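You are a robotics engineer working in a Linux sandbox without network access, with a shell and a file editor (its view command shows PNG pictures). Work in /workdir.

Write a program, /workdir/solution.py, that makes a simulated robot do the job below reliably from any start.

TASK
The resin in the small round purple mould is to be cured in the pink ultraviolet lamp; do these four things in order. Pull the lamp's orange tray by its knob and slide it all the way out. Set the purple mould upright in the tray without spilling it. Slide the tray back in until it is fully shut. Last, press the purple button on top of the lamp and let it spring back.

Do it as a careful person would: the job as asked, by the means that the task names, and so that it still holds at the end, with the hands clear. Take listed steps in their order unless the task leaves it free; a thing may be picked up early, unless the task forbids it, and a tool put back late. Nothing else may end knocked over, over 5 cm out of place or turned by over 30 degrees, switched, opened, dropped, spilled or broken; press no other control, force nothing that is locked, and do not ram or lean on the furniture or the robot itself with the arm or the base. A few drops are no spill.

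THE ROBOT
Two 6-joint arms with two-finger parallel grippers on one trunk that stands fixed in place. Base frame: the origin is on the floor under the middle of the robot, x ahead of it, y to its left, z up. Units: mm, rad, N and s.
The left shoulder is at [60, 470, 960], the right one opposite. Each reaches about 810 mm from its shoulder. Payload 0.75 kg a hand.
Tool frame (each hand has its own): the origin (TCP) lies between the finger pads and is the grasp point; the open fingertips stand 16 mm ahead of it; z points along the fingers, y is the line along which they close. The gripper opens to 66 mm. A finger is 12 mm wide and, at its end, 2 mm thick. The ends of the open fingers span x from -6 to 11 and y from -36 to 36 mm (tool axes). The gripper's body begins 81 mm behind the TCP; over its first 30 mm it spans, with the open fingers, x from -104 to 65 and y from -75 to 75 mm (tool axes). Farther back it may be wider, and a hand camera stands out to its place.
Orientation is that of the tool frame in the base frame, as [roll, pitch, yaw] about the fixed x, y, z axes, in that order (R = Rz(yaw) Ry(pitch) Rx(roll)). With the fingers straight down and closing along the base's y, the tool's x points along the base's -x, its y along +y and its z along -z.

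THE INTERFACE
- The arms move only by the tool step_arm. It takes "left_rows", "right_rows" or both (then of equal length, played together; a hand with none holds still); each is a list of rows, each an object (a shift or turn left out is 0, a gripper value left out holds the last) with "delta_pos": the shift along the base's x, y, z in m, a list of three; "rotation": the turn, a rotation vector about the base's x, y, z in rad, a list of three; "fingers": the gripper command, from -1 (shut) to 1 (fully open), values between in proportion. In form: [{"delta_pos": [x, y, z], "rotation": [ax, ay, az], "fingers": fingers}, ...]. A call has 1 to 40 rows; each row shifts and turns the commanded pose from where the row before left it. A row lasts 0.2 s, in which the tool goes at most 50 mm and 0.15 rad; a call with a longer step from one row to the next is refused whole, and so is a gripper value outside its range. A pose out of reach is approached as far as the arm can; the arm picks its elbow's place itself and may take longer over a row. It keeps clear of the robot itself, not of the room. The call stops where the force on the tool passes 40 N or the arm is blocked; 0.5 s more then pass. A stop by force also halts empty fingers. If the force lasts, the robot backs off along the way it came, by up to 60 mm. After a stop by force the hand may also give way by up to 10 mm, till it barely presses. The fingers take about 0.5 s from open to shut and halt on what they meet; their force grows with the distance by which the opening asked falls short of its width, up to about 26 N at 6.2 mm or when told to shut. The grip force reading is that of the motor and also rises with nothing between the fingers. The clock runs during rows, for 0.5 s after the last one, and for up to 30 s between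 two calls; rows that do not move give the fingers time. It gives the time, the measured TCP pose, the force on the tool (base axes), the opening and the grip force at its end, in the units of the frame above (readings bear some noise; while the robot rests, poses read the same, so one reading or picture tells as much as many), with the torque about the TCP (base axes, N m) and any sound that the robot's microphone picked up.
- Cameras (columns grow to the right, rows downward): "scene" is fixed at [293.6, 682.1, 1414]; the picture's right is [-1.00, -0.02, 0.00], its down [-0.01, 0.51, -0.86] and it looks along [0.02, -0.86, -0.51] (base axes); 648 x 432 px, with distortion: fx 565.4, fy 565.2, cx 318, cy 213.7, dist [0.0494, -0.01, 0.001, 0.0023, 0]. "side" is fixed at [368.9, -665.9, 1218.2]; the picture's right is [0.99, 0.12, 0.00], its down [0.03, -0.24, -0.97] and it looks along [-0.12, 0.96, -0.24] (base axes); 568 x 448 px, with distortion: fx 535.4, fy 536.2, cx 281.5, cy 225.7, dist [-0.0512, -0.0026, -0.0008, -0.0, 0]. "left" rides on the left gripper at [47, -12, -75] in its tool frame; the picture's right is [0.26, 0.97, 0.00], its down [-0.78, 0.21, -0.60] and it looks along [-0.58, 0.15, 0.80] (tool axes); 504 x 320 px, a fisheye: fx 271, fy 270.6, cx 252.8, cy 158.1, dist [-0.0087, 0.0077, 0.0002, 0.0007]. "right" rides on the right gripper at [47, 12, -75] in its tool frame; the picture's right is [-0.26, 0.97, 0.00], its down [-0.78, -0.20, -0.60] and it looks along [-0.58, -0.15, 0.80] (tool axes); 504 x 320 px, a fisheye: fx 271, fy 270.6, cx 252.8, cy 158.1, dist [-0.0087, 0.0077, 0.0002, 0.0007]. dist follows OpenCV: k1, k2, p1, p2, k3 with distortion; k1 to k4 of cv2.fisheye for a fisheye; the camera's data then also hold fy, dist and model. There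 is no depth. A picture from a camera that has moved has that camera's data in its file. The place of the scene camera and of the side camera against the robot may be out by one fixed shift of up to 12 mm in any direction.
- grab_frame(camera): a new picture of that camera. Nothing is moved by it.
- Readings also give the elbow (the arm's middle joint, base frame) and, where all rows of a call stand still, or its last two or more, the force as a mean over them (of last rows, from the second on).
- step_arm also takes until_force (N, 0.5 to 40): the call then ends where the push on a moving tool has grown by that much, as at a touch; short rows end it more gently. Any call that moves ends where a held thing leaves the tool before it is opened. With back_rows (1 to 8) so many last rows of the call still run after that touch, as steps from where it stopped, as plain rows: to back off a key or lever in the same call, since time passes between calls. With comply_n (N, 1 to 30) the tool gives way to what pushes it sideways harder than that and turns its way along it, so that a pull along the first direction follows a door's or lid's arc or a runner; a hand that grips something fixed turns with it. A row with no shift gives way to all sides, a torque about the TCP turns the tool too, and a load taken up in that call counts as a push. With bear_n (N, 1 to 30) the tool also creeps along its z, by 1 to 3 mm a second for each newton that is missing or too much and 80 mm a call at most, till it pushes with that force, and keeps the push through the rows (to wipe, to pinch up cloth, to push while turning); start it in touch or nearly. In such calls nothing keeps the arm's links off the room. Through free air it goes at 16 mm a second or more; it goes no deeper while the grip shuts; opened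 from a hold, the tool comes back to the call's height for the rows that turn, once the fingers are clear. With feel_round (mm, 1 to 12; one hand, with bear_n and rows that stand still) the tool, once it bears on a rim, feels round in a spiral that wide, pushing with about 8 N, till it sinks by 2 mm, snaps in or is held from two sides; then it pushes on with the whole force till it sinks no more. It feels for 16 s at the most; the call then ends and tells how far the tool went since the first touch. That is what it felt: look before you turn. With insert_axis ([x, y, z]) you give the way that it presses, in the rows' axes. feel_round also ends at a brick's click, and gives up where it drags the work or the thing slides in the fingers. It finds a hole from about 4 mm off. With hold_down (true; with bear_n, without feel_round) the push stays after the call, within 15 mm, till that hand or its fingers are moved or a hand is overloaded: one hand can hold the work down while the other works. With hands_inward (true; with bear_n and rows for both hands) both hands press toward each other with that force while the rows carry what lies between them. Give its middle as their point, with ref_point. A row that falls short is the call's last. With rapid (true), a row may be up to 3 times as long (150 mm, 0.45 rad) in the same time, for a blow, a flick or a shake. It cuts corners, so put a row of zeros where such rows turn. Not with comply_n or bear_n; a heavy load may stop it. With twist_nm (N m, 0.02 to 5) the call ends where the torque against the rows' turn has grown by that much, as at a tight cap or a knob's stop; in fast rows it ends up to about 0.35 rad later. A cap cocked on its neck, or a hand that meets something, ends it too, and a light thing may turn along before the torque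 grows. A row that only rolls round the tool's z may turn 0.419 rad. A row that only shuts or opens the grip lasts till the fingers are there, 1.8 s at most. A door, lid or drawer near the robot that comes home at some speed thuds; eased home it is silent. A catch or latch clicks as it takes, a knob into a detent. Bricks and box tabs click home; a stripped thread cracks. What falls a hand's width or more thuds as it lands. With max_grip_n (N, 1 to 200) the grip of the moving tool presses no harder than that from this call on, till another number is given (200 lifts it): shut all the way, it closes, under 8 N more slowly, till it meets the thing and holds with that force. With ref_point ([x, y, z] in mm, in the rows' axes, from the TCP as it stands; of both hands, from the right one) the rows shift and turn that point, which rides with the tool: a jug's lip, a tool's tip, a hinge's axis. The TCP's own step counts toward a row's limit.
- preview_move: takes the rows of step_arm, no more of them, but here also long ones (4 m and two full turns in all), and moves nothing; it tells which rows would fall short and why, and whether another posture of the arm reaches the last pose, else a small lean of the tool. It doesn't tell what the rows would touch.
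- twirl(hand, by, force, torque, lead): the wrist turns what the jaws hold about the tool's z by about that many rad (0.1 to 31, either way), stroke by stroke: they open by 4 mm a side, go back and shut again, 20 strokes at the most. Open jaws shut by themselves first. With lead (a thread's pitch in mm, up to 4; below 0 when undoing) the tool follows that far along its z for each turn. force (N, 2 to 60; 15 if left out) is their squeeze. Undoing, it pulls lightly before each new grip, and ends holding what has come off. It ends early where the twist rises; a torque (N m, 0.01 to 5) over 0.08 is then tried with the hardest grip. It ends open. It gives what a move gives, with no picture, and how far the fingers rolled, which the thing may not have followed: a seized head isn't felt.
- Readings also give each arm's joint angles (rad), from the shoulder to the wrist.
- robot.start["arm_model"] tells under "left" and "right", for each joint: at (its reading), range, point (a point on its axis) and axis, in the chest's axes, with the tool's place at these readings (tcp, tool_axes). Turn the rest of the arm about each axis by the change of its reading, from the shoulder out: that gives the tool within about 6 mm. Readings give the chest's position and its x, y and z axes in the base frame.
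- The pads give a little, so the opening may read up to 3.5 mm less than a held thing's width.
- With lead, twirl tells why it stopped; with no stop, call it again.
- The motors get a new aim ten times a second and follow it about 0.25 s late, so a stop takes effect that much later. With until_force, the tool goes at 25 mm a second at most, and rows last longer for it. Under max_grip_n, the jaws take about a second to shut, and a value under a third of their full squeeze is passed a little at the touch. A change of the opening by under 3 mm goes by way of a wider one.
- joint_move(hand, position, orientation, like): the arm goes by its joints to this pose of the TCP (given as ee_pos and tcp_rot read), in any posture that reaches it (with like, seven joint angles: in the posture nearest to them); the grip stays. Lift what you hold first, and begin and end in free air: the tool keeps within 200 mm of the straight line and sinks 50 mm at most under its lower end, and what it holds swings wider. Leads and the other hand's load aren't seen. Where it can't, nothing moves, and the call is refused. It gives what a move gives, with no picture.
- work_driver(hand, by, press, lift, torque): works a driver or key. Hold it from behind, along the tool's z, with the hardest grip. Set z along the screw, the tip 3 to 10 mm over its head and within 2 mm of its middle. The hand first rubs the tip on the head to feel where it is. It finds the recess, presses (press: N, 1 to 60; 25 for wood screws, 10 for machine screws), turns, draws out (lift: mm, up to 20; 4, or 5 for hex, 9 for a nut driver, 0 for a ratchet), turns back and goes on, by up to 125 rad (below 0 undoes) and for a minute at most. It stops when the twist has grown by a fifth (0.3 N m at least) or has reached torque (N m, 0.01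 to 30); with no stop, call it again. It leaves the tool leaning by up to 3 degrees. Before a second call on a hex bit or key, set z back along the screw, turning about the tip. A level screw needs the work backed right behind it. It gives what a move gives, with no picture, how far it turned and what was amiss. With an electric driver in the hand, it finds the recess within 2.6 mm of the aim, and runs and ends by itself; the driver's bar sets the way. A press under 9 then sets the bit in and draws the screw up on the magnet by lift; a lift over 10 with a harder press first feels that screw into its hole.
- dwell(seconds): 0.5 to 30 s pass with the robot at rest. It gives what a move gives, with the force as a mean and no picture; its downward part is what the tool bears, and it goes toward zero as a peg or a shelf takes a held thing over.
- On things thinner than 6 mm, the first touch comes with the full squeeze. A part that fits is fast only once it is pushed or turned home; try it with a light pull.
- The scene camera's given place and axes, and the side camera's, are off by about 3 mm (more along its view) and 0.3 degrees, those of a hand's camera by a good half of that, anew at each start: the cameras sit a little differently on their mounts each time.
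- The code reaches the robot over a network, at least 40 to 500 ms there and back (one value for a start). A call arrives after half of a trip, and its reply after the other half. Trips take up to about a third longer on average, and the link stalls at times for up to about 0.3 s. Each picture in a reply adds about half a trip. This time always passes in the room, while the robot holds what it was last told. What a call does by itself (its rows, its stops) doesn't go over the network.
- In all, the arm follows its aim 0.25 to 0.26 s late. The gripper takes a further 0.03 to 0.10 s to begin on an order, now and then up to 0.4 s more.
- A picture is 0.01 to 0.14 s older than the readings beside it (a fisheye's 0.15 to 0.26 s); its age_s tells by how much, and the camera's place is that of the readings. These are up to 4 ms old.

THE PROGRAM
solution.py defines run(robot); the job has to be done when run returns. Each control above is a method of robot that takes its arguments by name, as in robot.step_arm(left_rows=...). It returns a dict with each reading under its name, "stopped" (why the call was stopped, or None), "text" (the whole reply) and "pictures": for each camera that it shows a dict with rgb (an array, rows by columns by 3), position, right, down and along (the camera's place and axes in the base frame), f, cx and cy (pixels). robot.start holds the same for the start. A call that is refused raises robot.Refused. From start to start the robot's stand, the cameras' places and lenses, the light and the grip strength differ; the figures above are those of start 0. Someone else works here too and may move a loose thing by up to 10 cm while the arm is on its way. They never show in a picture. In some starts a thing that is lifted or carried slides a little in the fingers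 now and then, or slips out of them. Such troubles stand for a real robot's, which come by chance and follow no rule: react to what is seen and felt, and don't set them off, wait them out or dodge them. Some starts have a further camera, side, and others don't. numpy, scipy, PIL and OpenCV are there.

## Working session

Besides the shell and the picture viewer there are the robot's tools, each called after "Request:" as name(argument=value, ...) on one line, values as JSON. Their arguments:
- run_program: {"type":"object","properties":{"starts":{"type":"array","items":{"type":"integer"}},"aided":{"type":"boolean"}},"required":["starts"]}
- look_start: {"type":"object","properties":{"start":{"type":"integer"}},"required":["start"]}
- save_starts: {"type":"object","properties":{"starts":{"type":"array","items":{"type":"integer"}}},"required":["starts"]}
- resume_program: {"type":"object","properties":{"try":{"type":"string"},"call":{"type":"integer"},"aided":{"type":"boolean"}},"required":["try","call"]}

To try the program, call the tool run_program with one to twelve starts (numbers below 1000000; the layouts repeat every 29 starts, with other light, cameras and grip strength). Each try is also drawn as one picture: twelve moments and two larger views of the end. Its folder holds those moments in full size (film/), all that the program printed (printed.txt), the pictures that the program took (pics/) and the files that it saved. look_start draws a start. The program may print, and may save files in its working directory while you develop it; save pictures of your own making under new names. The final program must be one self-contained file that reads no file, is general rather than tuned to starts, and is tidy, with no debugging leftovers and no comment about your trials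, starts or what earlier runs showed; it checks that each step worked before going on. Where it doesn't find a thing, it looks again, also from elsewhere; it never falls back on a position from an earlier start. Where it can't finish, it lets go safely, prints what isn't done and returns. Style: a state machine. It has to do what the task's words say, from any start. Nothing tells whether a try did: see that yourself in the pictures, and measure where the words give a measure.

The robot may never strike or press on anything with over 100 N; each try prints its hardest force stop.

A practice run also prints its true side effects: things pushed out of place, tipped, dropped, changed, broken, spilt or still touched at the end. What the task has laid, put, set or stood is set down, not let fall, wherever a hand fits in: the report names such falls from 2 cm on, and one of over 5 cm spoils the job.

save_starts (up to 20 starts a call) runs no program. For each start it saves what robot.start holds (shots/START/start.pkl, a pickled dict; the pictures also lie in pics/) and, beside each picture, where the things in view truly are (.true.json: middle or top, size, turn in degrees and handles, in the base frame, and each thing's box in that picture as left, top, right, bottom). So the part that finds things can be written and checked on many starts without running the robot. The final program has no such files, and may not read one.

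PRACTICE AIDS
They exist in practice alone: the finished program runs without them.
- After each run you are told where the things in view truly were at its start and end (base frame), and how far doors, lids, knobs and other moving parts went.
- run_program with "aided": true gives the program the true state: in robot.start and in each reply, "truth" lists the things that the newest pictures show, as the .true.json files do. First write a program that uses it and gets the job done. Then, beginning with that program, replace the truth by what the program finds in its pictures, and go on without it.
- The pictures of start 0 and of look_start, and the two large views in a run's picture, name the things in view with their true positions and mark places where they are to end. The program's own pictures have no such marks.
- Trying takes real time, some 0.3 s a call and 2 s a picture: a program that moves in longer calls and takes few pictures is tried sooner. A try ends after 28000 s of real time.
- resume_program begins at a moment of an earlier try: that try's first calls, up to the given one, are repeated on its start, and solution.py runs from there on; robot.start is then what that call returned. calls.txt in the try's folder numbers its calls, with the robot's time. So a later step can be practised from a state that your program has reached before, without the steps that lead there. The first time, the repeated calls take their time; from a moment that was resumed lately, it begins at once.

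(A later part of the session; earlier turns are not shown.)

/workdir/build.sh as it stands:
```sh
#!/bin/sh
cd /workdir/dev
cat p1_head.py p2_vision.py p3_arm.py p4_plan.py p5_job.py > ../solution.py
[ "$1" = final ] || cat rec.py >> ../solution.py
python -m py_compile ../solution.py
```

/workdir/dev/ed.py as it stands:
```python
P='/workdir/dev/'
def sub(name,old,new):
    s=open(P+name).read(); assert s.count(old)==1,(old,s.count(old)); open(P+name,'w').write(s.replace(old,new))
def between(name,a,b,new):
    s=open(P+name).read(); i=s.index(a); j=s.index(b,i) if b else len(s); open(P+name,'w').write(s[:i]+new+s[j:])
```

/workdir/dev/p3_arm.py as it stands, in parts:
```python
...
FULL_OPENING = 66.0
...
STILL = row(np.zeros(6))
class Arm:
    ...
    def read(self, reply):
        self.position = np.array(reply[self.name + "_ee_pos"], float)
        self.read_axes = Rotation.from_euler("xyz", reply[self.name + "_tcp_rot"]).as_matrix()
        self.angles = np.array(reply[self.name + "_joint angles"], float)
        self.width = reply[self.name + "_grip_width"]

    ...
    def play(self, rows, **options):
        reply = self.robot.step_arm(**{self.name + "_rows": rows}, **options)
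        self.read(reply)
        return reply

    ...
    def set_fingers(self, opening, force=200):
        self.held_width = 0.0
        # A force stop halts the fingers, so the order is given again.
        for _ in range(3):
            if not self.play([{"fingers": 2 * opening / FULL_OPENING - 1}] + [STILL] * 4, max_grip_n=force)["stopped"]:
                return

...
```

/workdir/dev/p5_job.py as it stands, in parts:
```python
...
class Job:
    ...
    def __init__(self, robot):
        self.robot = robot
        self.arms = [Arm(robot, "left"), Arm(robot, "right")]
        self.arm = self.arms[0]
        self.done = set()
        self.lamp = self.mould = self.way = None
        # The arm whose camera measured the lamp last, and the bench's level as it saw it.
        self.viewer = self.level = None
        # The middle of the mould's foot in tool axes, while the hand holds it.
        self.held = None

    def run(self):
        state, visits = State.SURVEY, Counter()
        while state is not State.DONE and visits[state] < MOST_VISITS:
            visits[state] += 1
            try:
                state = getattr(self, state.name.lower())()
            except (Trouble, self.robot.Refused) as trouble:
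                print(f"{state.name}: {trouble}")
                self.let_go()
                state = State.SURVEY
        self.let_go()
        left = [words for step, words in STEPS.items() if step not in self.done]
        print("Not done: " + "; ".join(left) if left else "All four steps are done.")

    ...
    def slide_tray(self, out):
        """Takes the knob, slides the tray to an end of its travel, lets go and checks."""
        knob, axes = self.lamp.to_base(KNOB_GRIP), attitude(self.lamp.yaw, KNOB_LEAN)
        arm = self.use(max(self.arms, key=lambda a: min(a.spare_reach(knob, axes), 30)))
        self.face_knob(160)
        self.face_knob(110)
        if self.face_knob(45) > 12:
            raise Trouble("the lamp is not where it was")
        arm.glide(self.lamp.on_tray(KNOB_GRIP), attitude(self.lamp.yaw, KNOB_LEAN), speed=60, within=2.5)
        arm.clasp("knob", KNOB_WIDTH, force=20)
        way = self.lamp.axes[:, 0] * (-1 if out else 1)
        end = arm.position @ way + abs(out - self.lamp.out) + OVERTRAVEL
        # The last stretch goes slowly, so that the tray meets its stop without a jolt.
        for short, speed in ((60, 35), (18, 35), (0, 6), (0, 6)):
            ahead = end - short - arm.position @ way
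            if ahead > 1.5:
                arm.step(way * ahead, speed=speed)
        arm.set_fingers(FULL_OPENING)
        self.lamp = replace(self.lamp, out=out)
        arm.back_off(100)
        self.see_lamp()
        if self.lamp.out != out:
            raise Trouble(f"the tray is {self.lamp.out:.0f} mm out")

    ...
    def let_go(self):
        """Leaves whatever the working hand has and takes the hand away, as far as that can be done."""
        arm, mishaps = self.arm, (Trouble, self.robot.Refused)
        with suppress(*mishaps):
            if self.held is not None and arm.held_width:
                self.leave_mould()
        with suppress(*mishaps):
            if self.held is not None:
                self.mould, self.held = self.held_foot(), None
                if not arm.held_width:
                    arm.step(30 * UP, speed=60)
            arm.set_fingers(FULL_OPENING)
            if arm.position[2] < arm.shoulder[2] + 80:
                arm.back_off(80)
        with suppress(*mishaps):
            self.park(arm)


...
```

View /tmp/a.png

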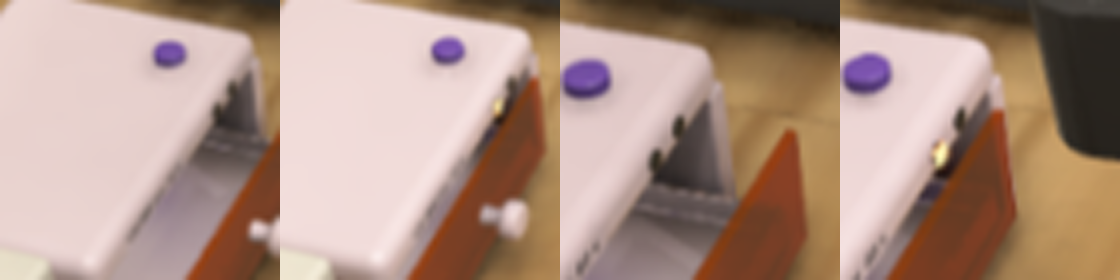

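```bash
cd /workdir; python - <<'E'
exec(open('dev/ed.py').read())
sub('p5_job.py','((60, 35), (18, 35), (0, 6), (0, 6))','((60, 35), (18, 35), (0, 4), (0, 4))')
sub('p5_job.py','''        self.robot = robot
        self.arms''','''        self.robot = robot
        self.mishaps = (Trouble, robot.Refused, np.linalg.LinAlgError, cv2.error)
        self.arms''')
sub('p5_job.py','except (Trouble, self.robot.Refused) as trouble','except self.mishaps as trouble')
sub('p5_job.py','''        arm, mishaps = self.arm, (Trouble, self.robot.Refused)
''','''        arm = self.arm
''')
s=open('dev/p5_job.py').read().replace('suppress(*mishaps)','suppress(*self.mishaps)'); open('dev/p5_job.py','w').write(s)
sub('p3_arm.py','''        # A force stop halts the fingers, so the order is given again.
        for _ in range(3):
            if not self.play([{"fingers": 2 * opening / FULL_OPENING - 1}] + [STILL] * 4, max_grip_n=force)["stopped"]:
''','''        rows = [{"fingers": 2 * opening / FULL_OPENING - 1}] + [STILL] * 4
        # A force stop halts the fingers, so the order is then given again.
        for _ in range(3):
            if not self.play(rows, max_grip_n=force)["stopped"]:
''')
E
mkdir -p dev/v2; cp dev/p[1-5]_*.py dev/v2/; ./build.sh final; wc -l solution.py; awk 'length>119{print FNR": "length}' solution.py; grep -n "print\|open(" solution.py; tail -4 solution.py
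```

```text
1025 solution.py
733:                print(f"{state.name}: {trouble}")
738:        print("Not done: " + "; ".join(left) if left else "All four steps are done.")


def run(robot):
    Job(robot).run()
```

Request:
run_program(starts=[100,101,102,103,104,105,106,107,108,109])

```text
start 100: the program ran to its end; ended at 231 s after 115 calls; force stops 0; side effects: none; picture: runs/015_start100/film.png
truly, at the start (base frame, mm): ultraviolet lamp drawer middle [531.0, 20.0, 884.0], slid to 30.0 (shut 0.0, open 110.0); charm mould middle [405.0, -180.0, 869.0], turned -90.0 degrees; ultraviolet lamp tray top [540.0, 20.0, 876.0], turned -90.0 degrees; ultraviolet lamp key middle [550.0, -40.0, 958.0], slid to -0.0 (shut 0.0, open 3.0); coaster mould middle [405.0, 185.0, 871.0], turned -90.0 degrees; curing cabinet dial middle [451.0, 270.0, 940.0], turned to 0.0 degrees (shut 0.0, open 90.0); lid middle [410.0, -440.0, 973.0], turned -90.0 degrees; ultraviolet lamp middle [590.0, 20.0, 907.0], turned -90.0 degrees; curing cabinet door middle [453.0, 433.0, 974.0], turned to 0.0 degrees (shut 0.0, open 105.0); bottle warmer dial middle [491.0, -362.0, 891.0], turned to 0.0 degrees (shut 0.0, open 90.0); ultraviolet resin bottle middle [410.0, -440.0, 919.0], turned -90.0 degrees; bottle warmer middle [580.0, -300.0, 902.0], turned -90.0 degrees; curing cabinet middle [590.0, 400.0, 970.0], turned -90.0 degrees
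truly, at the end (base frame, mm): ultraviolet lamp drawer middle [563.0, 19.0, 884.0], slid to 0.0 (shut 0.0, open 110.0); charm mould middle [582.0, 3.0, 887.0], turned -86.0 degrees; ultraviolet lamp key middle [553.0, -41.0, 958.0], slid to -0.0 (shut 0.0, open 3.0); lid middle [410.0, -440.0, 973.0], turned -90.0 degrees; curing cabinet door middle [453.0, 433.0, 974.0], turned to 0.0 degrees (shut 0.0, open 105.0); curing cabinet dial middle [451.0, 270.0, 940.0], turned to 0.0 degrees (shut 0.0, open 90.0); ultraviolet resin bottle middle [410.0, -440.0, 919.0], turned -90.0 degrees; coaster mould middle [405.0, 185.0, 871.0], turned -90.0 degrees; bottle warmer dial middle [491.0, -362.0, 891.0], turned to 0.0 degrees (shut 0.0, open 90.0); curing cabinet middle [590.0, 400.0, 970.0], turned -90.0 degrees; bottle warmer middle [580.0, -300.0, 902.0], turned -90.0 degrees
truly, parts that move: ultraviolet lamp drawer slides from 0 (shut) to 110 (open) mm: 30 at the start, -0 to 110 on the way, 0 at the end; ultraviolet lamp key slides from 0 (shut) to 3 (open) mm: -0 at the start, -0 to 3 on the way, -0 at the end; curing cabinet dial turns from 0 (shut) to 90 (open) degrees: 0 at the start, 0 to 0 on the way, 0 at the end; curing cabinet door turns from 0 (shut) to 105 (open) degrees: 0 at the start, 0 to 0 on the way, 0 at the end; bottle warmer dial turns from 0 (shut) to 90 (open) degrees: 0 at the start, 0 to 0 on the way, 0 at the end
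All four steps are done.

start 101: the program ran to its end; ended at 212 s after 104 calls; force stops 0; side effects: none; picture: runs/015_start101/film.png
truly, at the start (base frame, mm): ultraviolet lamp drawer middle [531.0, 70.0, 884.0], slid to 30.0 (shut 0.0, open 110.0); charm mould middle [405.0, -130.0, 869.0], turned -90.0 degrees; ultraviolet lamp tray top [540.0, 70.0, 876.0], turned -90.0 degrees; ultraviolet lamp key middle [550.0, 10.0, 958.0], slid to -0.0 (shut 0.0, open 3.0); coaster mould middle [405.0, 235.0, 871.0], turned -90.0 degrees; lid middle [410.0, -390.0, 973.0], turned -90.0 degrees; curing cabinet dial middle [451.0, 320.0, 940.0], turned to 0.0 degrees (shut 0.0, open 90.0); ultraviolet resin bottle middle [410.0, -390.0, 919.0], turned -90.0 degrees; bottle warmer dial middle [491.0, -312.0, 891.0], turned to 0.0 degrees (shut 0.0, open 90.0); bottle warmer middle [580.0, -250.0, 902.0], turned -90.0 degrees; ultraviolet lamp middle [590.0, 70.0, 907.0], turned -90.0 degrees; curing cabinet door middle [453.0, 483.0, 974.0], turned to 0.0 degrees (shut 0.0, open 105.0)
truly, at the end (base frame, mm): ultraviolet lamp drawer middle [562.0, 67.0, 884.0], slid to 0.0 (shut 0.0, open 110.0); charm mould middle [585.0, 33.0, 887.0], turned -81.0 degrees; ultraviolet lamp key middle [554.0, 6.0, 958.0], slid to -0.0 (shut 0.0, open 3.0); lid middle [410.0, -390.0, 973.0], turned -90.0 degrees; curing cabinet dial middle [451.0, 320.0, 940.0], turned to 0.0 degrees (shut 0.0, open 90.0); ultraviolet resin bottle middle [410.0, -390.0, 919.0], turned -90.0 degrees; curing cabinet door middle [453.0, 483.0, 974.0], turned to 0.0 degrees (shut 0.0, open 105.0); coaster mould middle [405.0, 235.0, 871.0], turned -90.0 degrees;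 bottle warmer dial middle [491.0, -312.0, 891.0], turned to 0.0 degrees (shut 0.0, open 90.0); curing cabinet middle [590.0, 450.0, 970.0], turned -90.0 degrees; bottle warmer middle [580.0, -250.0, 902.0], turned -90.0 degrees
truly, parts that move: ultraviolet lamp drawer slides from 0 (shut) to 110 (open) mm: 30 at the start, -0 to 110 on the way, 0 at the end; ultraviolet lamp key slides from 0 (shut) to 3 (open) mm: -0 at the start, -0 to 3 on the way, -0 at the end; curing cabinet dial turns from 0 (shut) to 90 (open) degrees: 0 at the start, 0 to 0 on the way, 0 at the end; bottle warmer dial turns from 0 (shut) to 90 (open) degrees: 0 at the start, 0 to 0 on the way, 0 at the end; curing cabinet door turns from 0 (shut) to 105 (open) degrees: 0 at the start, 0 to 0 on the way, 0 at the end
All four steps are done.

start 102: the program ran to its end; ended at 198 s after 103 calls; force stops 0; side effects: none; picture: runs/015_start102/film.png
truly, at the start (base frame, mm): ultraviolet lamp drawer middle [481.0, 120.0, 884.0], slid to 30.0 (shut 0.0, open 110.0); charm mould middle [355.0, -80.0, 869.0], turned -90.0 degrees; ultraviolet lamp tray top [490.0, 120.0, 876.0], turned -90.0 degrees; ultraviolet lamp key middle [500.0, 60.0, 958.0], slid to -0.0 (shut 0.0, open 3.0); lid middle [360.0, -340.0, 973.0], turned -90.0 degrees; ultraviolet resin bottle middle [360.0, -340.0, 919.0], turned -90.0 degrees; curing cabinet dial middle [401.0, 370.0, 940.0], turned to 0.0 degrees (shut 0.0, open 90.0); resin pump middle [597.0, -490.0, 1096.0], slid to -0.0 (shut 0.0, open 30.0); coaster mould middle [355.0, 285.0, 871.0], turned -90.0 degrees; ultraviolet lamp middle [540.0, 120.0, 907.0], turned -90.0 degrees; bottle warmer dial middle [441.0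, -262.0, 891.0], turned to 0.0 degrees (shut 0.0, open 90.0); hardener pump middle [597.0, -710.0, 1096.0], slid to -0.0 (shut 0.0, open 30.0); resin pump jug middle [639.0, -490.0, 953.0], turned -90.0 degrees; curing cabinet door middle [403.0, 533.0, 974.0], turned to 0.0 degrees (shut 0.0, open 105.0); curing cabinet middle [540.0, 500.0, 970.0], turned -90.0 degrees; bottle warmer middle [530.0, -200.0, 902.0], turned -90.0 degrees
truly, at the end (base frame, mm): ultraviolet lamp drawer middle [514.0, 119.0, 884.0], slid to 0.0 (shut 0.0, open 110.0); charm mould middle [531.0, 102.0, 887.0], turned -50.0 degrees; ultraviolet lamp key middle [503.0, 59.0, 958.0], slid to -0.0 (shut 0.0, open 3.0); lid middle [360.0, -340.0, 973.0], turned -90.0 degrees; ultraviolet resin bottle middle [360.0, -340.0, 919.0], turned -90.0 degrees; curing cabinet dial middle [401.0, 370.0, 940.0], turned to 0.0 degrees (shut 0.0, open 90.0); coaster mould middle [355.0, 285.0, 871.0], turned -90.0 degrees; bottle warmer dial middle [441.0, -262.0, 891.0], turned to 0.0 degrees (shut 0.0, open 90.0); curing cabinet door middle [403.0, 533.0, 974.0], turned to 0.0 degrees (shut 0.0, open 105.0); curing cabinet middle [540.0, 500.0, 970.0], turned -90.0 degrees; bottle warmer middle [530.0, -200.0, 902.0], turned -90.0 degrees; resin pump middle [597.0, -490.0, 1096.0], slid to -0.0 (shut 0.0, open 30.0); ultraviolet lamp middle [543.0, 119.0, 907.0], turned -90.0 degrees
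truly, parts that move: ultraviolet lamp drawer slides from 0 (shut) to 110 (open) mm: 30 at the start, -0 to 110 on the way, 0 at the end; ultraviolet lamp key slides from 0 (shut) to 3 (open) mm: -0 at the start, -0 to 3 on the way, -0 at the end; curing cabinet dial turns from 0 (shut) to 90 (open) degrees: 0 at the start, 0 to 0 on the way, 0 at the end; resin pump slides from 0 (shut) to 30 (open) mm: -0 at the start, -0 to -0 on the way, -0 at the end; bottle warmer dial turns from 0 (shut) to 90 (open) degrees: 0 at the start, 0 to 0 on the way, 0 at the end; hardener pump slides from 0 (shut) to 30 (open) mm: -0 at the start, -0 to -0 on the way, -0 at the end; curing cabinet door turns from 0 (shut) to 105 (open) degrees: 0 at the start, 0 to 0 on the way, 0 at the end
All four steps are done.

start 103: the program ran to its end; ended at 238 s after 110 calls; force stops 0; side effects: none; picture: runs/015_start103/film.png
truly, at the start (base frame, mm): ultraviolet lamp drawer middle [531.0, 20.0, 884.0], slid to 30.0 (shut 0.0, open 110.0); charm mould middle [405.0, -180.0, 869.0], turned -90.0 degrees; ultraviolet lamp tray top [540.0, 20.0, 876.0], turned -90.0 degrees; ultraviolet lamp key middle [550.0, -40.0, 958.0], slid to -0.0 (shut 0.0, open 3.0); coaster mould middle [405.0, 185.0, 871.0], turned -90.0 degrees; curing cabinet dial middle [451.0, 270.0, 940.0], turned to 0.0 degrees (shut 0.0, open 90.0); ultraviolet lamp middle [590.0, 20.0, 907.0], turned -90.0 degrees; lid middle [410.0, -440.0, 973.0], turned -90.0 degrees; bottle warmer dial middle [491.0, -362.0, 891.0], turned to 0.0 degrees (shut 0.0, open 90.0); curing cabinet door middle [453.0, 433.0, 974.0], turned to 0.0 degrees (shut 0.0, open 105.0); ultraviolet resin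 bottle middle [410.0, -440.0, 919.0], turned -90.0 degrees; bottle warmer middle [580.0, -300.0, 902.0], turned -90.0 degrees; curing cabinet middle [590.0, 400.0, 970.0], turned -90.0 degrees
truly, at the end (base frame, mm): ultraviolet lamp drawer middle [559.0, 18.0, 884.0], slid to 0.0 (shut 0.0, open 110.0); charm mould middle [579.0, 3.0, 887.0], turned -83.0 degrees; ultraviolet lamp key middle [549.0, -43.0, 958.0], slid to -0.0 (shut 0.0, open 3.0); lid middle [410.0, -440.0, 973.0], turned -90.0 degrees; curing cabinet door middle [453.0, 433.0, 974.0], turned to 0.0 degrees (shut 0.0, open 105.0); curing cabinet dial middle [451.0, 270.0, 940.0], turned to 0.0 degrees (shut 0.0, open 90.0); ultraviolet resin bottle middle [410.0, -440.0, 919.0], turned -90.0 degrees; coaster mould middle [405.0, 185.0, 871.0], turned -90.0 degrees; bottle warmer dial middle [491.0, -362.0, 891.0], turned to 0.0 degrees (shut 0.0, open 90.0); curing cabinet middle [590.0, 400.0, 970.0], turned -90.0 degrees; bottle warmer middle [580.0, -300.0, 902.0], turned -90.0 degrees
truly, parts that move: ultraviolet lamp drawer slides from 0 (shut) to 110 (open) mm: 30 at the start, -0 to 110 on the way, 0 at the end; ultraviolet lamp key slides from 0 (shut) to 3 (open) mm: -0 at the start, -0 to 3 on the way, -0 at the end; curing cabinet dial turns from 0 (shut) to 90 (open) degrees: 0 at the start, 0 to 0 on the way, 0 at the end; bottle warmer dial turns from 0 (shut) to 90 (open) degrees: 0 at the start, 0 to 0 on the way, 0 at the end; curing cabinet door turns from 0 (shut) to 105 (open) degrees: 0 at the start, 0 to 0 on the way, 0 at the end
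All four steps are done.

start 104: the program ran to its end; ended at 202 s after 103 calls; force stops 0; side effects: none; picture: runs/015_start104/film.png
truly, at the start (base frame, mm): ultraviolet lamp drawer middle [531.0, 70.0, 884.0], slid to 30.0 (shut 0.0, open 110.0); charm mould middle [405.0, -130.0, 869.0], turned -90.0 degrees; ultraviolet lamp tray top [540.0, 70.0, 876.0], turned -90.0 degrees; ultraviolet lamp key middle [550.0, 10.0, 958.0], slid to -0.0 (shut 0.0, open 3.0); curing cabinet dial middle [451.0, 320.0, 940.0], turned to 0.0 degrees (shut 0.0, open 90.0); coaster mould middle [405.0, 235.0, 871.0], turned -90.0 degrees; lid middle [410.0, -390.0, 973.0], turned -90.0 degrees; ultraviolet lamp middle [590.0, 70.0, 907.0], turned -90.0 degrees; curing cabinet door middle [453.0, 483.0, 974.0], turned to 0.0 degrees (shut 0.0, open 105.0); ultraviolet resin bottle middle [410.0, -390.0, 919.0], turned -90.0 degrees; bottle warmer dial middle [491.0, -312.0, 891.0], turned to 0.0 degrees (shut 0.0, open 90.0); curing cabinet middle [590.0, 450.0, 970.0], turned -90.0 degrees; bottle warmer middle [580.0, -250.0, 902.0], turned -90.0 degrees
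truly, at the end (base frame, mm): ultraviolet lamp drawer middle [562.0, 68.0, 884.0], slid to 0.0 (shut 0.0, open 110.0); charm mould middle [584.0, 31.0, 887.0], turned -85.0 degrees; ultraviolet lamp key middle [553.0, 8.0, 958.0], slid to -0.0 (shut 0.0, open 3.0); lid middle [410.0, -390.0, 973.0], turned -90.0 degrees; curing cabinet dial middle [451.0, 320.0, 940.0], turned to 0.0 degrees (shut 0.0, open 90.0); ultraviolet resin bottle middle [410.0, -390.0, 919.0], turned -90.0 degrees; curing cabinet door middle [453.0, 483.0, 974.0], turned to 0.0 degrees (shut 0.0, open 105.0); coaster mould middle [405.0, 235.0, 871.0], turned -90.0 degrees; bottle warmer dial middle [491.0, -312.0, 891.0], turned to 0.0 degrees (shut 0.0, open 90.0); curing cabinet middle [590.0, 450.0, 970.0], turned -90.0 degrees; bottle warmer middle [580.0, -250.0, 902.0], turned -90.0 degrees
truly, parts that move: ultraviolet lamp drawer slides from 0 (shut) to 110 (open) mm: 30 at the start, -0 to 110 on the way, 0 at the end; ultraviolet lamp key slides from 0 (shut) to 3 (open) mm: -0 at the start, -0 to 3 on the way, -0 at the end; curing cabinet dial turns from 0 (shut) to 90 (open) degrees: 0 at the start, 0 to 0 on the way, 0 at the end; curing cabinet door turns from 0 (shut) to 105 (open) degrees: 0 at the start, 0 to 0 on the way, 0 at the end; bottle warmer dial turns from 0 (shut) to 90 (open) degrees: 0 at the start, 0 to 0 on the way, 0 at the end
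All four steps are done.

start 105: the program ran to its end; ended at 217 s after 113 calls; force stops 0; side effects: none; picture: runs/015_start105/film.png
truly, at the start (base frame, mm): ultraviolet lamp drawer middle [531.0, 20.0, 884.0], slid to 30.0 (shut 0.0, open 110.0); charm mould middle [405.0, -180.0, 869.0], turned -90.0 degrees; ultraviolet lamp tray top [540.0, 20.0, 876.0], turned -90.0 degrees; ultraviolet lamp key middle [550.0, -40.0, 958.0], slid to -0.0 (shut 0.0, open 3.0); curing cabinet dial middle [451.0, 270.0, 940.0], turned to 0.0 degrees (shut 0.0, open 90.0); coaster mould middle [405.0, 185.0, 871.0], turned -90.0 degrees; lid middle [410.0, -440.0, 973.0], turned -90.0 degrees; bottle warmer dial middle [491.0, -362.0, 891.0], turned to 0.0 degrees (shut 0.0, open 90.0); ultraviolet lamp middle [590.0, 20.0, 907.0], turned -90.0 degrees; curing cabinet door middle [453.0, 433.0, 974.0], turned to 0.0 degrees (shut 0.0, open 105.0); ultraviolet resin bottle middle [410.0, -440.0, 919.0], turned -90.0 degrees; bottle warmer middle [580.0, -300.0, 902.0], turned -90.0 degrees
truly, at the end (base frame, mm): ultraviolet lamp drawer middle [560.0, 18.0, 884.0], slid to 0.0 (shut 0.0, open 110.0); charm mould middle [585.0, -4.0, 887.0], turned -85.0 degrees; ultraviolet lamp key middle [550.0, -42.0, 958.0], slid to -0.0 (shut 0.0, open 3.0); lid middle [410.0, -440.0, 973.0], turned -90.0 degrees; curing cabinet door middle [453.0, 433.0, 974.0], turned to 0.0 degrees (shut 0.0, open 105.0); curing cabinet dial middle [451.0, 270.0, 940.0], turned to 0.0 degrees (shut 0.0, open 90.0); ultraviolet resin bottle middle [410.0, -440.0, 919.0], turned -90.0 degrees; coaster mould middle [405.0, 185.0, 871.0], turned -90.0 degrees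; bottle warmer dial middle [491.0, -362.0, 891.0], turned to 0.0 degrees (shut 0.0, open 90.0); curing cabinet middle [590.0, 400.0, 970.0], turned -90.0 degrees; bottle warmer middle [580.0, -300.0, 902.0], turned -90.0 degrees
truly, parts that move: ultraviolet lamp drawer slides from 0 (shut) to 110 (open) mm: 30 at the start, -0 to 110 on the way, 0 at the end; ultraviolet lamp key slides from 0 (shut) to 3 (open) mm: -0 at the start, -0 to 3 on the way, -0 at the end; curing cabinet dial turns from 0 (shut) to 90 (open) degrees: 0 at the start, 0 to 0 on the way, 0 at the end; bottle warmer dial turns from 0 (shut) to 90 (open) degrees: 0 at the start, 0 to 0 on the way, 0 at the end; curing cabinet door turns from 0 (shut) to 105 (open) degrees: 0 at the start, 0 to 0 on the way, 0 at the end
All four steps are done.

start 106: the program ran to its end; ended at 226 s after 103 calls; force stops 0; side effects: none; picture: runs/015_start106/film.png
truly, at the start (base frame, mm): ultraviolet lamp drawer middle [531.0, 70.0, 884.0], slid to 30.0 (shut 0.0, open 110.0); charm mould middle [405.0, -130.0, 869.0], turned -90.0 degrees; ultraviolet lamp tray top [540.0, 70.0, 876.0], turned -90.0 degrees; ultraviolet lamp key middle [550.0, 10.0, 958.0], slid to -0.0 (shut 0.0, open 3.0); coaster mould middle [405.0, 235.0, 871.0], turned -90.0 degrees; curing cabinet dial middle [451.0, 320.0, 940.0], turned to 0.0 degrees (shut 0.0, open 90.0); ultraviolet resin bottle middle [410.0, -390.0, 919.0], turned -90.0 degrees; bottle warmer dial middle [491.0, -312.0, 891.0], turned to 0.0 degrees (shut 0.0, open 90.0); ultraviolet lamp middle [590.0, 70.0, 907.0], turned -90.0 degrees; bottle warmer middle [580.0, -250.0, 902.0], turned -90.0 degrees; curing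 cabinet door middle [453.0, 483.0, 974.0], turned to 0.0 degrees (shut 0.0, open 105.0)
truly, at the end (base frame, mm): ultraviolet lamp drawer middle [560.0, 69.0, 884.0], slid to 0.0 (shut 0.0, open 110.0); charm mould middle [576.0, 35.0, 887.0], turned -90.0 degrees; ultraviolet lamp key middle [550.0, 9.0, 958.0], slid to -0.0 (shut 0.0, open 3.0); lid middle [410.0, -390.0, 973.0], turned -90.0 degrees; curing cabinet dial middle [451.0, 320.0, 940.0], turned to 0.0 degrees (shut 0.0, open 90.0); ultraviolet resin bottle middle [410.0, -390.0, 919.0], turned -90.0 degrees; curing cabinet door middle [453.0, 483.0, 974.0], turned to 0.0 degrees (shut 0.0, open 105.0); coaster mould middle [405.0, 235.0, 871.0], turned -90.0 degrees; bottle warmer dial middle [491.0, -312.0, 891.0], turned to 0.0 degrees (shut 0.0, open 90.0); curing cabinet middle [590.0, 450.0, 970.0], turned -90.0 degrees; bottle warmer middle [580.0, -250.0, 902.0], turned -90.0 degrees
truly, parts that move: ultraviolet lamp drawer slides from 0 (shut) to 110 (open) mm: 30 at the start, -0 to 110 on the way, 0 at the end; ultraviolet lamp key slides from 0 (shut) to 3 (open) mm: -0 at the start, -0 to 3 on the way, -0 at the end; curing cabinet dial turns from 0 (shut) to 90 (open) degrees: 0 at the start, 0 to 0 on the way, 0 at the end; bottle warmer dial turns from 0 (shut) to 90 (open) degrees: 0 at the start, 0 to 0 on the way, 0 at the end; curing cabinet door turns from 0 (shut) to 105 (open) degrees: 0 at the start, 0 to 0 on the way, 0 at the end
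All four steps are done.

start 107: the program ran to its end; ended at 219 s after 111 calls; force stops 0; side effects: none; picture: runs/015_start107/film.png
truly, at the start (base frame, mm): ultraviolet lamp drawer middle [531.0, 20.0, 884.0], slid to 30.0 (shut 0.0, open 110.0); charm mould middle [405.0, -180.0, 869.0], turned -90.0 degrees; ultraviolet lamp tray top [540.0, 20.0, 876.0], turned -90.0 degrees; ultraviolet lamp key middle [550.0, -40.0, 958.0], slid to -0.0 (shut 0.0, open 3.0); coaster mould middle [405.0, 185.0, 871.0], turned -90.0 degrees; curing cabinet dial middle [451.0, 270.0, 940.0], turned to 0.0 degrees (shut 0.0, open 90.0); lid middle [410.0, -440.0, 973.0], turned -90.0 degrees; ultraviolet lamp middle [590.0, 20.0, 907.0], turned -90.0 degrees; curing cabinet door middle [453.0, 433.0, 974.0], turned to 0.0 degrees (shut 0.0, open 105.0); bottle warmer dial middle [491.0, -362.0, 891.0], turned to 0.0 degrees (shut 0.0, open 90.0); ultraviolet resin bottle middle [410.0, -440.0, 919.0], turned -90.0 degrees; bottle warmer middle [580.0, -300.0, 902.0], turned -90.0 degrees; curing cabinet middle [590.0, 400.0, 970.0], turned -90.0 degrees
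truly, at the end (base frame, mm): ultraviolet lamp drawer middle [560.0, 19.0, 884.0], slid to 0.0 (shut 0.0, open 110.0); charm mould middle [585.0, 1.0, 887.0], turned -84.0 degrees; ultraviolet lamp key middle [549.0, -41.0, 958.0], slid to -0.0 (shut 0.0, open 3.0); lid middle [410.0, -440.0, 973.0], turned -90.0 degrees; curing cabinet door middle [453.0, 433.0, 974.0], turned to 0.0 degrees (shut 0.0, open 105.0); curing cabinet dial middle [451.0, 270.0, 940.0], turned to 0.0 degrees (shut 0.0, open 90.0); ultraviolet resin bottle middle [410.0, -440.0, 919.0], turned -90.0 degrees; coaster mould middle [405.0, 185.0, 871.0], turned -90.0 degrees; bottle warmer dial middle [491.0, -362.0, 891.0], turned to 0.0 degrees (shut 0.0, open 90.0); curing cabinet middle [590.0, 400.0, 970.0], turned -90.0 degrees; bottle warmer middle [580.0, -300.0, 902.0], turned -90.0 degrees
truly, parts that move: ultraviolet lamp drawer slides from 0 (shut) to 110 (open) mm: 30 at the start, -0 to 110 on the way, 0 at the end; ultraviolet lamp key slides from 0 (shut) to 3 (open) mm: -0 at the start, -0 to 3 on the way, -0 at the end; curing cabinet dial turns from 0 (shut) to 90 (open) degrees: 0 at the start, 0 to 0 on the way, 0 at the end; curing cabinet door turns from 0 (shut) to 105 (open) degrees: 0 at the start, 0 to 0 on the way, 0 at the end; bottle warmer dial turns from 0 (shut) to 90 (open) degrees: 0 at the start, 0 to 0 on the way, 0 at the end
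All four steps are done.

start 108: the program ran to its end; ended at 207 s after 103 calls; force stops 0; side effects: none; picture: runs/015_start108/film.png
truly, at the start (base frame, mm): ultraviolet lamp drawer middle [531.0, 70.0, 884.0], slid to 30.0 (shut 0.0, open 110.0); charm mould middle [405.0, -130.0, 869.0], turned -90.0 degrees; ultraviolet lamp tray top [540.0, 70.0, 876.0], turned -90.0 degrees; ultraviolet lamp key middle [550.0, 10.0, 958.0], slid to -0.0 (shut 0.0, open 3.0); curing cabinet dial middle [451.0, 320.0, 940.0], turned to 0.0 degrees (shut 0.0, open 90.0); coaster mould middle [405.0, 235.0, 871.0], turned -90.0 degrees; lid middle [410.0, -390.0, 973.0], turned -90.0 degrees; curing cabinet door middle [453.0, 483.0, 974.0], turned to 0.0 degrees (shut 0.0, open 105.0); ultraviolet resin bottle middle [410.0, -390.0, 919.0], turned -90.0 degrees; bottle warmer dial middle [491.0, -312.0, 891.0], turned to 0.0 degrees (shut 0.0, open 90.0); ultraviolet lamp middle [590.0, 70.0, 907.0], turned -90.0 degrees; curing cabinet middle [590.0, 450.0, 970.0], turned -90.0 degrees; bottle warmer middle [580.0, -250.0, 902.0], turned -90.0 degrees
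truly, at the end (base frame, mm): ultraviolet lamp drawer middle [557.0, 71.0, 884.0], slid to 0.0 (shut 0.0, open 110.0); charm mould middle [571.0, 36.0, 887.0], turned -90.0 degrees; ultraviolet lamp key middle [546.0, 11.0, 958.0], slid to -0.0 (shut 0.0, open 3.0); lid middle [410.0, -390.0, 973.0], turned -90.0 degrees; ultraviolet resin bottle middle [410.0, -390.0, 919.0], turned -90.0 degrees; curing cabinet dial middle [451.0, 320.0, 940.0], turned to 0.0 degrees (shut 0.0, open 90.0); curing cabinet door middle [453.0, 483.0, 974.0], turned to 0.0 degrees (shut 0.0, open 105.0); coaster mould middle [405.0, 235.0, 871.0], turned -90.0 degrees; bottle warmer dial middle [491.0, -312.0, 891.0], turned to 0.0 degrees (shut 0.0, open 90.0); curing cabinet middle [590.0, 450.0, 970.0], turned -90.0 degrees; bottle warmer middle [580.0, -250.0, 902.0], turned -90.0 degrees
truly, parts that move: ultraviolet lamp drawer slides from 0 (shut) to 110 (open) mm: 30 at the start, -0 to 110 on the way, 0 at the end; ultraviolet lamp key slides from 0 (shut) to 3 (open) mm: -0 at the start, -0 to 3 on the way, -0 at the end; curing cabinet dial turns from 0 (shut) to 90 (open) degrees: 0 at the start, 0 to 0 on the way, 0 at the end; curing cabinet door turns from 0 (shut) to 105 (open) degrees: 0 at the start, 0 to 0 on the way, 0 at the end; bottle warmer dial turns from 0 (shut) to 90 (open) degrees: 0 at the start, 0 to 0 on the way, 0 at the end
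All four steps are done.

start 109: the program ran to its end; ended at 243 s after 112 calls; force stops 0; side effects: none; picture: runs/015_start109/film.png
truly, at the start (base frame, mm): ultraviolet lamp drawer middle [531.0, 20.0, 884.0], slid to 30.0 (shut 0.0, open 110.0); charm mould middle [405.0, -180.0, 869.0], turned -90.0 degrees; ultraviolet lamp tray top [540.0, 20.0, 876.0], turned -90.0 degrees; ultraviolet lamp key middle [550.0, -40.0, 958.0], slid to -0.0 (shut 0.0, open 3.0); bubble remover start key middle [465.0, 730.0, 938.0], slid to -0.0 (shut 0.0, open 3.0); vent valve middle [431.0, 738.0, 900.0], turned to 0.0 degrees (shut 0.0, open 90.0); bubble remover lid middle [588.0, 800.0, 1058.0], turned to -0.0 degrees (shut 0.0, open 100.0); vacuum bubble remover middle [568.0, 800.0, 958.0], turned -90.0 degrees; curing cabinet door middle [453.0, 433.0, 974.0], turned to 0.0 degrees (shut 0.0, open 105.0); lid middle [410.0, -440.0, 973.0], turned -90.0 degrees; bottle warmer dial middle [491.0, -362.0, 891.0], turned to 0.0 degrees (shut 0.0, open 90.0); ultraviolet lamp middle [590.0, 20.0, 907.0], turned -90.0 degrees; ultraviolet resin bottle middle [410.0, -440.0, 919.0], turned -90.0 degrees; coaster mould middle [405.0, 185.0, 871.0], turned -90.0 degrees; bottle warmer middle [580.0, -300.0, 902.0], turned -90.0 degrees
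truly, at the end (base frame, mm): ultraviolet lamp drawer middle [562.0, 18.0, 884.0], slid to 0.0 (shut 0.0, open 110.0); charm mould middle [587.0, 3.0, 887.0], turned -83.0 degrees; ultraviolet lamp tray top [571.0, 19.0, 876.0], turned -89.0 degrees; ultraviolet lamp key middle [552.0, -42.0, 958.0], slid to -0.0 (shut 0.0, open 3.0); lid middle [410.0, -440.0, 973.0], turned -90.0 degrees; curing cabinet dial middle [451.0, 270.0, 940.0], turned to 0.0 degrees (shut 0.0, open 90.0); curing cabinet door middle [453.0, 433.0, 974.0], turned to 0.0 degrees (shut 0.0, open 105.0); ultraviolet resin bottle middle [410.0, -440.0, 919.0], turned -90.0 degrees; coaster mould middle [405.0, 185.0, 871.0], turned -90.0 degrees; bottle warmer dial middle [491.0, -362.0, 891.0], turned to 0.0 degrees (shut 0.0, open 90.0); curing cabinet middle [590.0, 400.0, 970.0], turned -90.0 degrees; bottle warmer middle [580.0, -300.0, 902.0], turned -90.0 degrees
truly, parts that move: ultraviolet lamp drawer slides from 0 (shut) to 110 (open) mm: 30 at the start, -0 to 110 on the way, 0 at the end; ultraviolet lamp key slides from 0 (shut) to 3 (open) mm: -0 at the start, -0 to 3 on the way, -0 at the end; bubble remover start key slides from 0 (shut) to 3 (open) mm: -0 at the start, -0 to -0 on the way, -0 at the end; vent valve turns from 0 (shut) to 90 (open) degrees: 0 at the start, 0 to 0 on the way, 0 at the end; bubble remover lid turns from 0 (shut) to 100 (open) degrees: -0 at the start, -0 to -0 on the way, -0 at the end; curing cabinet door turns from 0 (shut) to 105 (open) degrees: 0 at the start, 0 to 0 on the way, 0 at the end; bottle warmer dial turns from 0 (shut) to 90 (open) degrees: 0 at the start, 0 to 0 on the way, 0 at the end; curing cabinet dial turns from 0 (shut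) to 90 (open) degrees: 0 at the start, 0 to 0 on the way, 0 at the end
All four steps are done.
```

```bash
cd /workdir; for s in $(seq 100 109); do cmp solution.py runs/015_start$s/solution.py && echo -n "same "; done; echo; cat runs/015_start*/printed.txt | sort | uniq -c; head -c 900 runs/015_start100/calls.txt; echo; grep -c -i "thud" runs/015_start*/calls.txt; ls runs/015_start100/pics | head -40 | tr '\n' ' '; cat > /tmp/x.py <<'E'
import cv2,glob,numpy as np
ims=[]
for s in range(100,110):
    im=cv2.imread(sorted(glob.glob(f'runs/015_start{s}/film/*'))[-1]); im=cv2.resize(im,(480,320),interpolation=cv2.INTER_AREA)
    cv2.putText(im,str(s),(8,24),0,.8,(0,255,255),2); ims.append(im)
ims+= [ims[0]*0]*2
cv2.imwrite('/tmp/a.png',np.vstack([np.hstack(ims[i:i+4]) for i in (0,4,8)]))
E
python /tmp/x.py
```

```text
same same same same same same same same same same 
     10 All four steps are done.
1 0.1 s grab_frame
2 0.4 s grab_frame
3 0.7 s grab_frame
4 0.9 s grab_frame
5 5.6 s step_arm
6 8.6 s step_arm
7 12.8 s step_arm
8 14.2 s step_arm
9 14.4 s grab_frame
10 16.3 s step_arm
11 16.4 s grab_frame
12 18.1 s step_arm
13 18.2 s grab_frame
14 19.9 s step_arm
15 21.5 s step_arm
16 25.0 s step_arm
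17 27.2 s step_arm
18 30.3 s step_arm
19 38.1 s step_arm
20 39.8 s step_arm
21 41.8 s step_arm
22 44.3 s step_arm
23 44.4 s grab_frame
24 50.6 s step_arm
25 54.8 s step_arm
26 56.3 s step_arm
27 56.5 s grab_frame
28 58.3 s step_arm
29 59.4 s step_arm
30 59.5 s grab_frame
31 67.3 s step_arm
32 72.3 s step_arm
33 75.8 s step_arm
34 77.2 s step_arm
35 77.4 s grab_frame
36 78.5 s step_arm
37 82.2 s step_arm
38 82.3 s grab_frame
39 84.1 s step_arm
40 84.3 s grab_frame
41 85.6 s step_arm
42 85.8 s grab_frame
43 87.4 s step_arm
44 88.8 s step_arm
45 89.9 s step_arm
46 90.0 s grab_frame
47 92.1 s s
runs/015_start100/calls.txt:0
runs/015_start101/calls.txt:0
runs/015_start102/calls.txt:0
runs/015_start103/calls.txt:0
runs/015_start104/calls.txt:0
runs/015_start105/calls.txt:0
runs/015_start106/calls.txt:0
runs/015_start107/calls.txt:0
runs/015_start108/calls.txt:0
runs/015_start109/calls.txt:0
000_left.json 000_left.png 000_right.json 000_right.png 000_scene.json 000_scene.png 000_side.json 000_side.png 001_scene.json 001_scene.png 002_side.json 002_side.png 003_left.json 003_left.png 004_right.json 004_right.png 011_left.json 011_left.png 013_left.json 013_left.png 016_left.json 016_left.png 030_left.json 030_left.png 036_right.json 036_right.png 039_right.json 039_right.png 046_right.json 046_right.png 050_right.json 050_right.png 053_right.json 053_right.png 055_right.json 055_right.png 060_right.json 060_right.png 062_right.json 062_right.png 
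```

View /tmp/a.png

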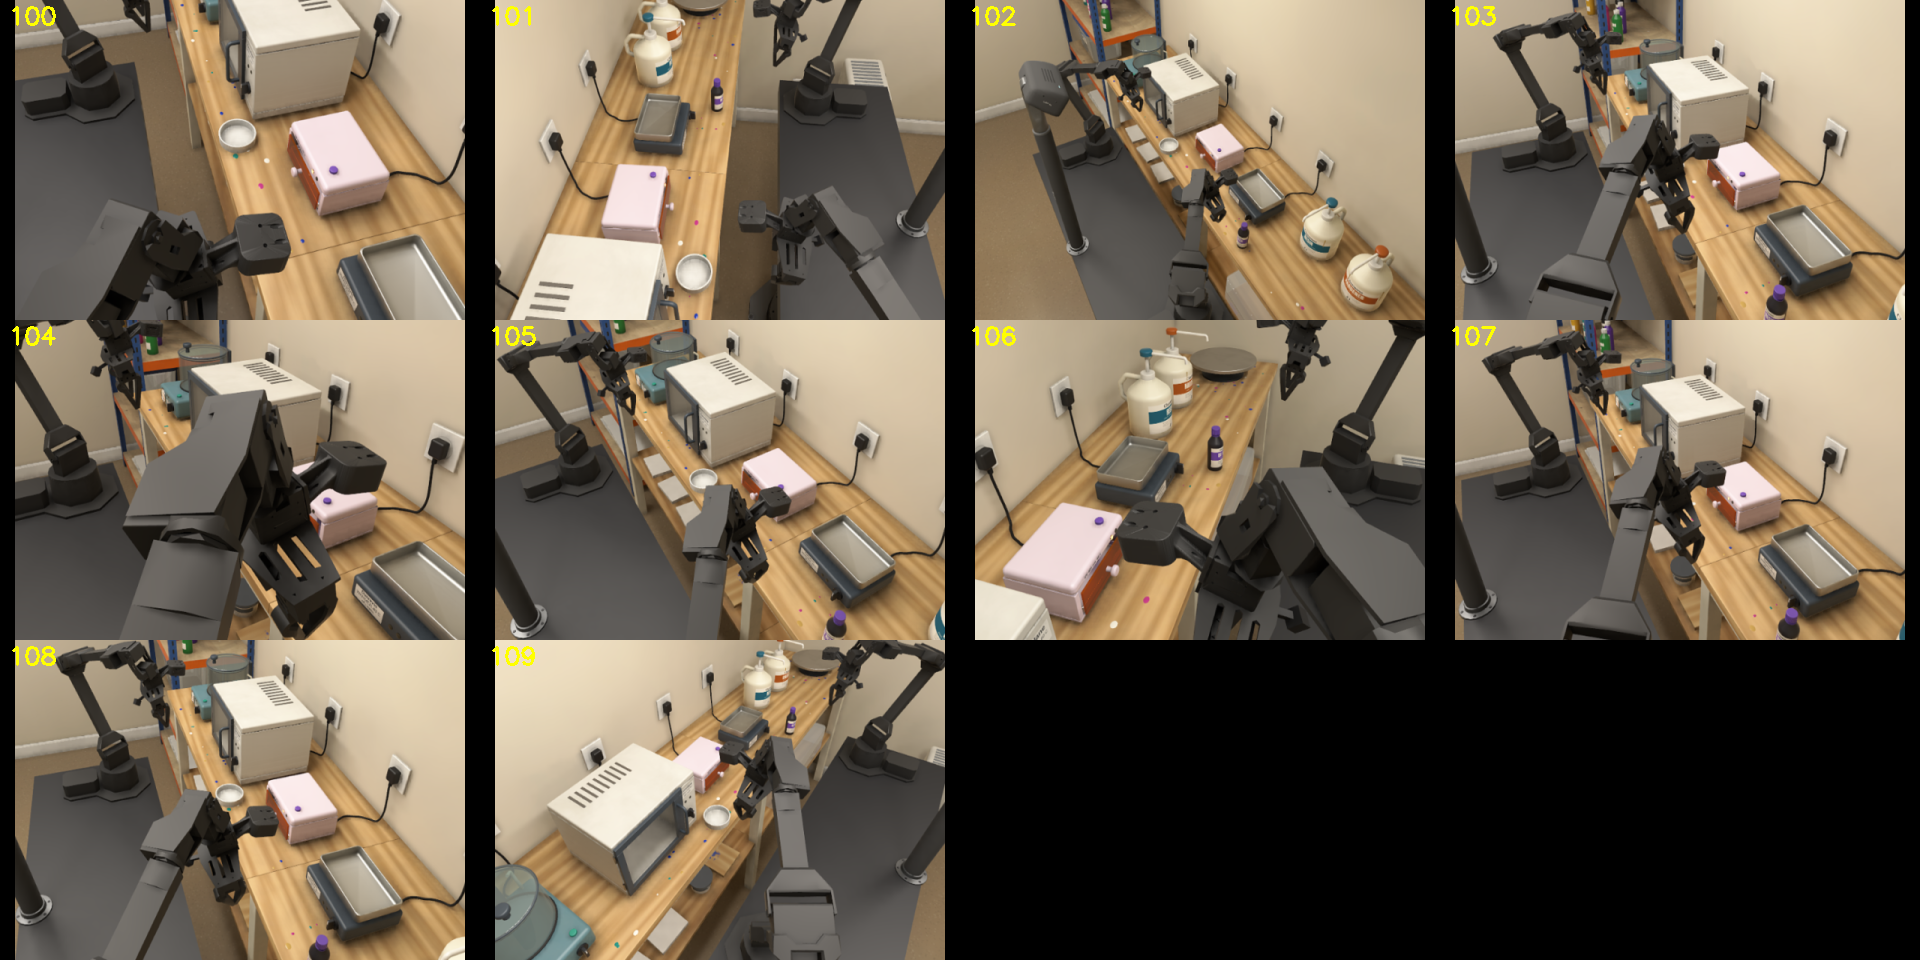

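```bash
cd /workdir; cat > /tmp/x.py <<'E'
import cv2,glob,os,numpy as np
ims=[]
for s in range(100,110):
    f=sorted(glob.glob(f'runs/015_start{s}/pics/*.png'))[-7]
    im=cv2.imread(f); im=cv2.resize(im,(440,280),interpolation=cv2.INTER_AREA)
    cv2.putText(im,f'{s} {os.path.basename(f)[:-4]}',(8,270),0,.7,(0,255,255),2); ims.append(im)
ims+= [ims[0]*0]*2
cv2.imwrite('/tmp/b.png',np.vstack([np.hstack(ims[i:i+4]) for i in (0,4,8)]))
E
python /tmp/x.py; grep -n -i -E "trial|debug|hack|pickle|truth|start [0-9]|TODO|earlier" solution.py; grep -n "^import\|^from" solution.py
```

```text
12:import itertools
13:from collections import Counter
14:from contextlib import suppress
15:from dataclasses import dataclass, replace
16:from enum import Enum, auto
17:from functools import cached_property
19:import cv2
20:import numpy as np
21:from scipy.ndimage import binary_fill_holes
22:from scipy.spatial.transform import Rotation
```

View /tmp/b.png

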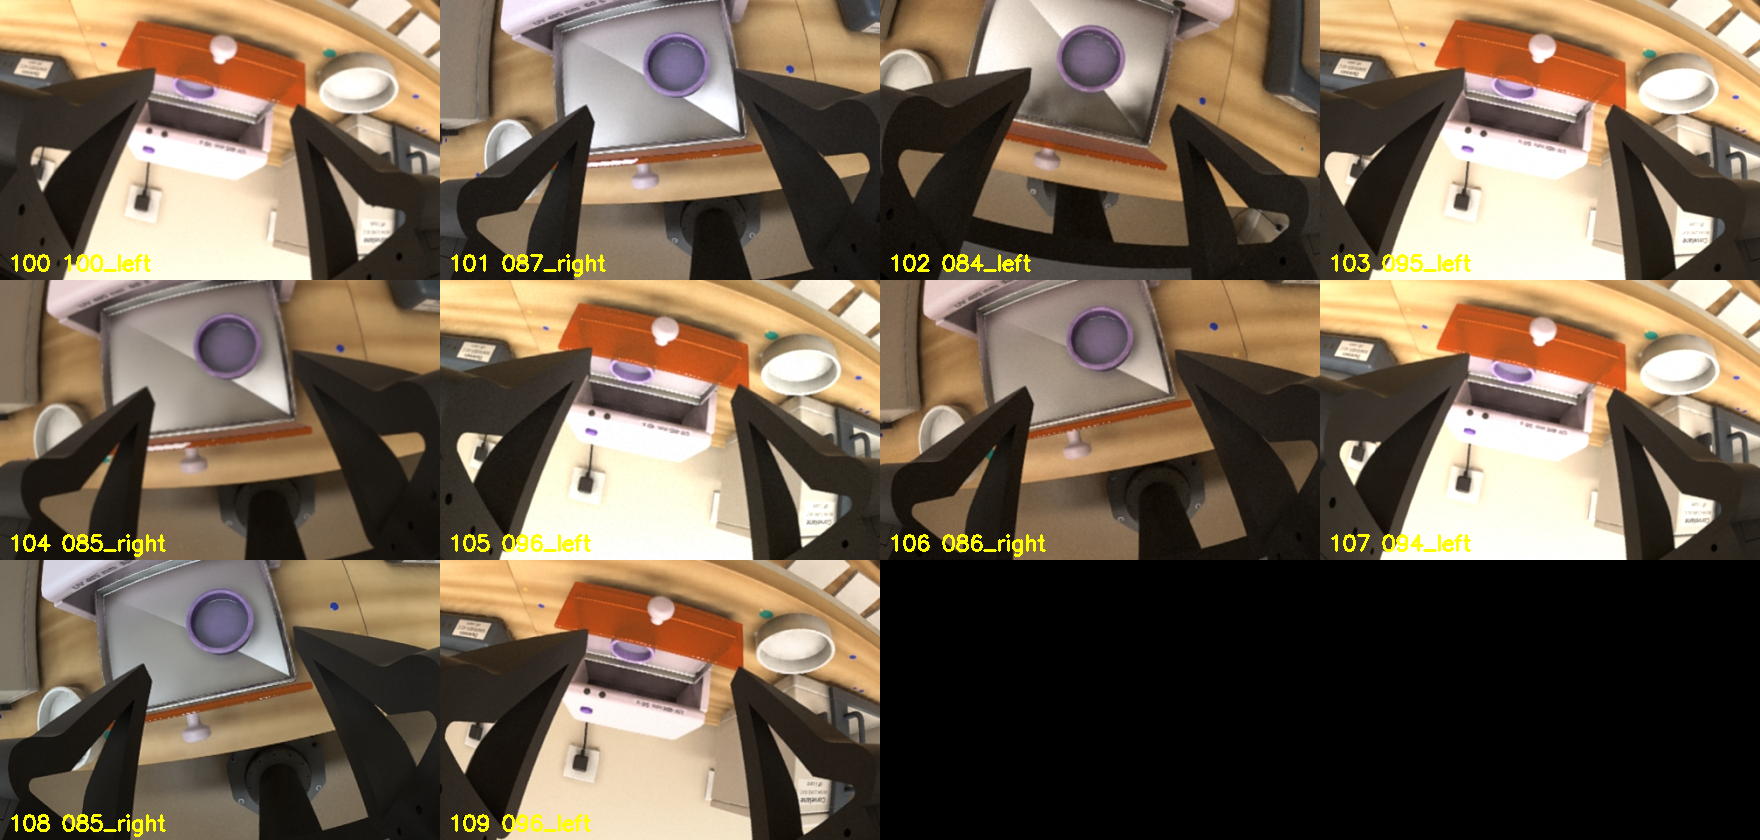

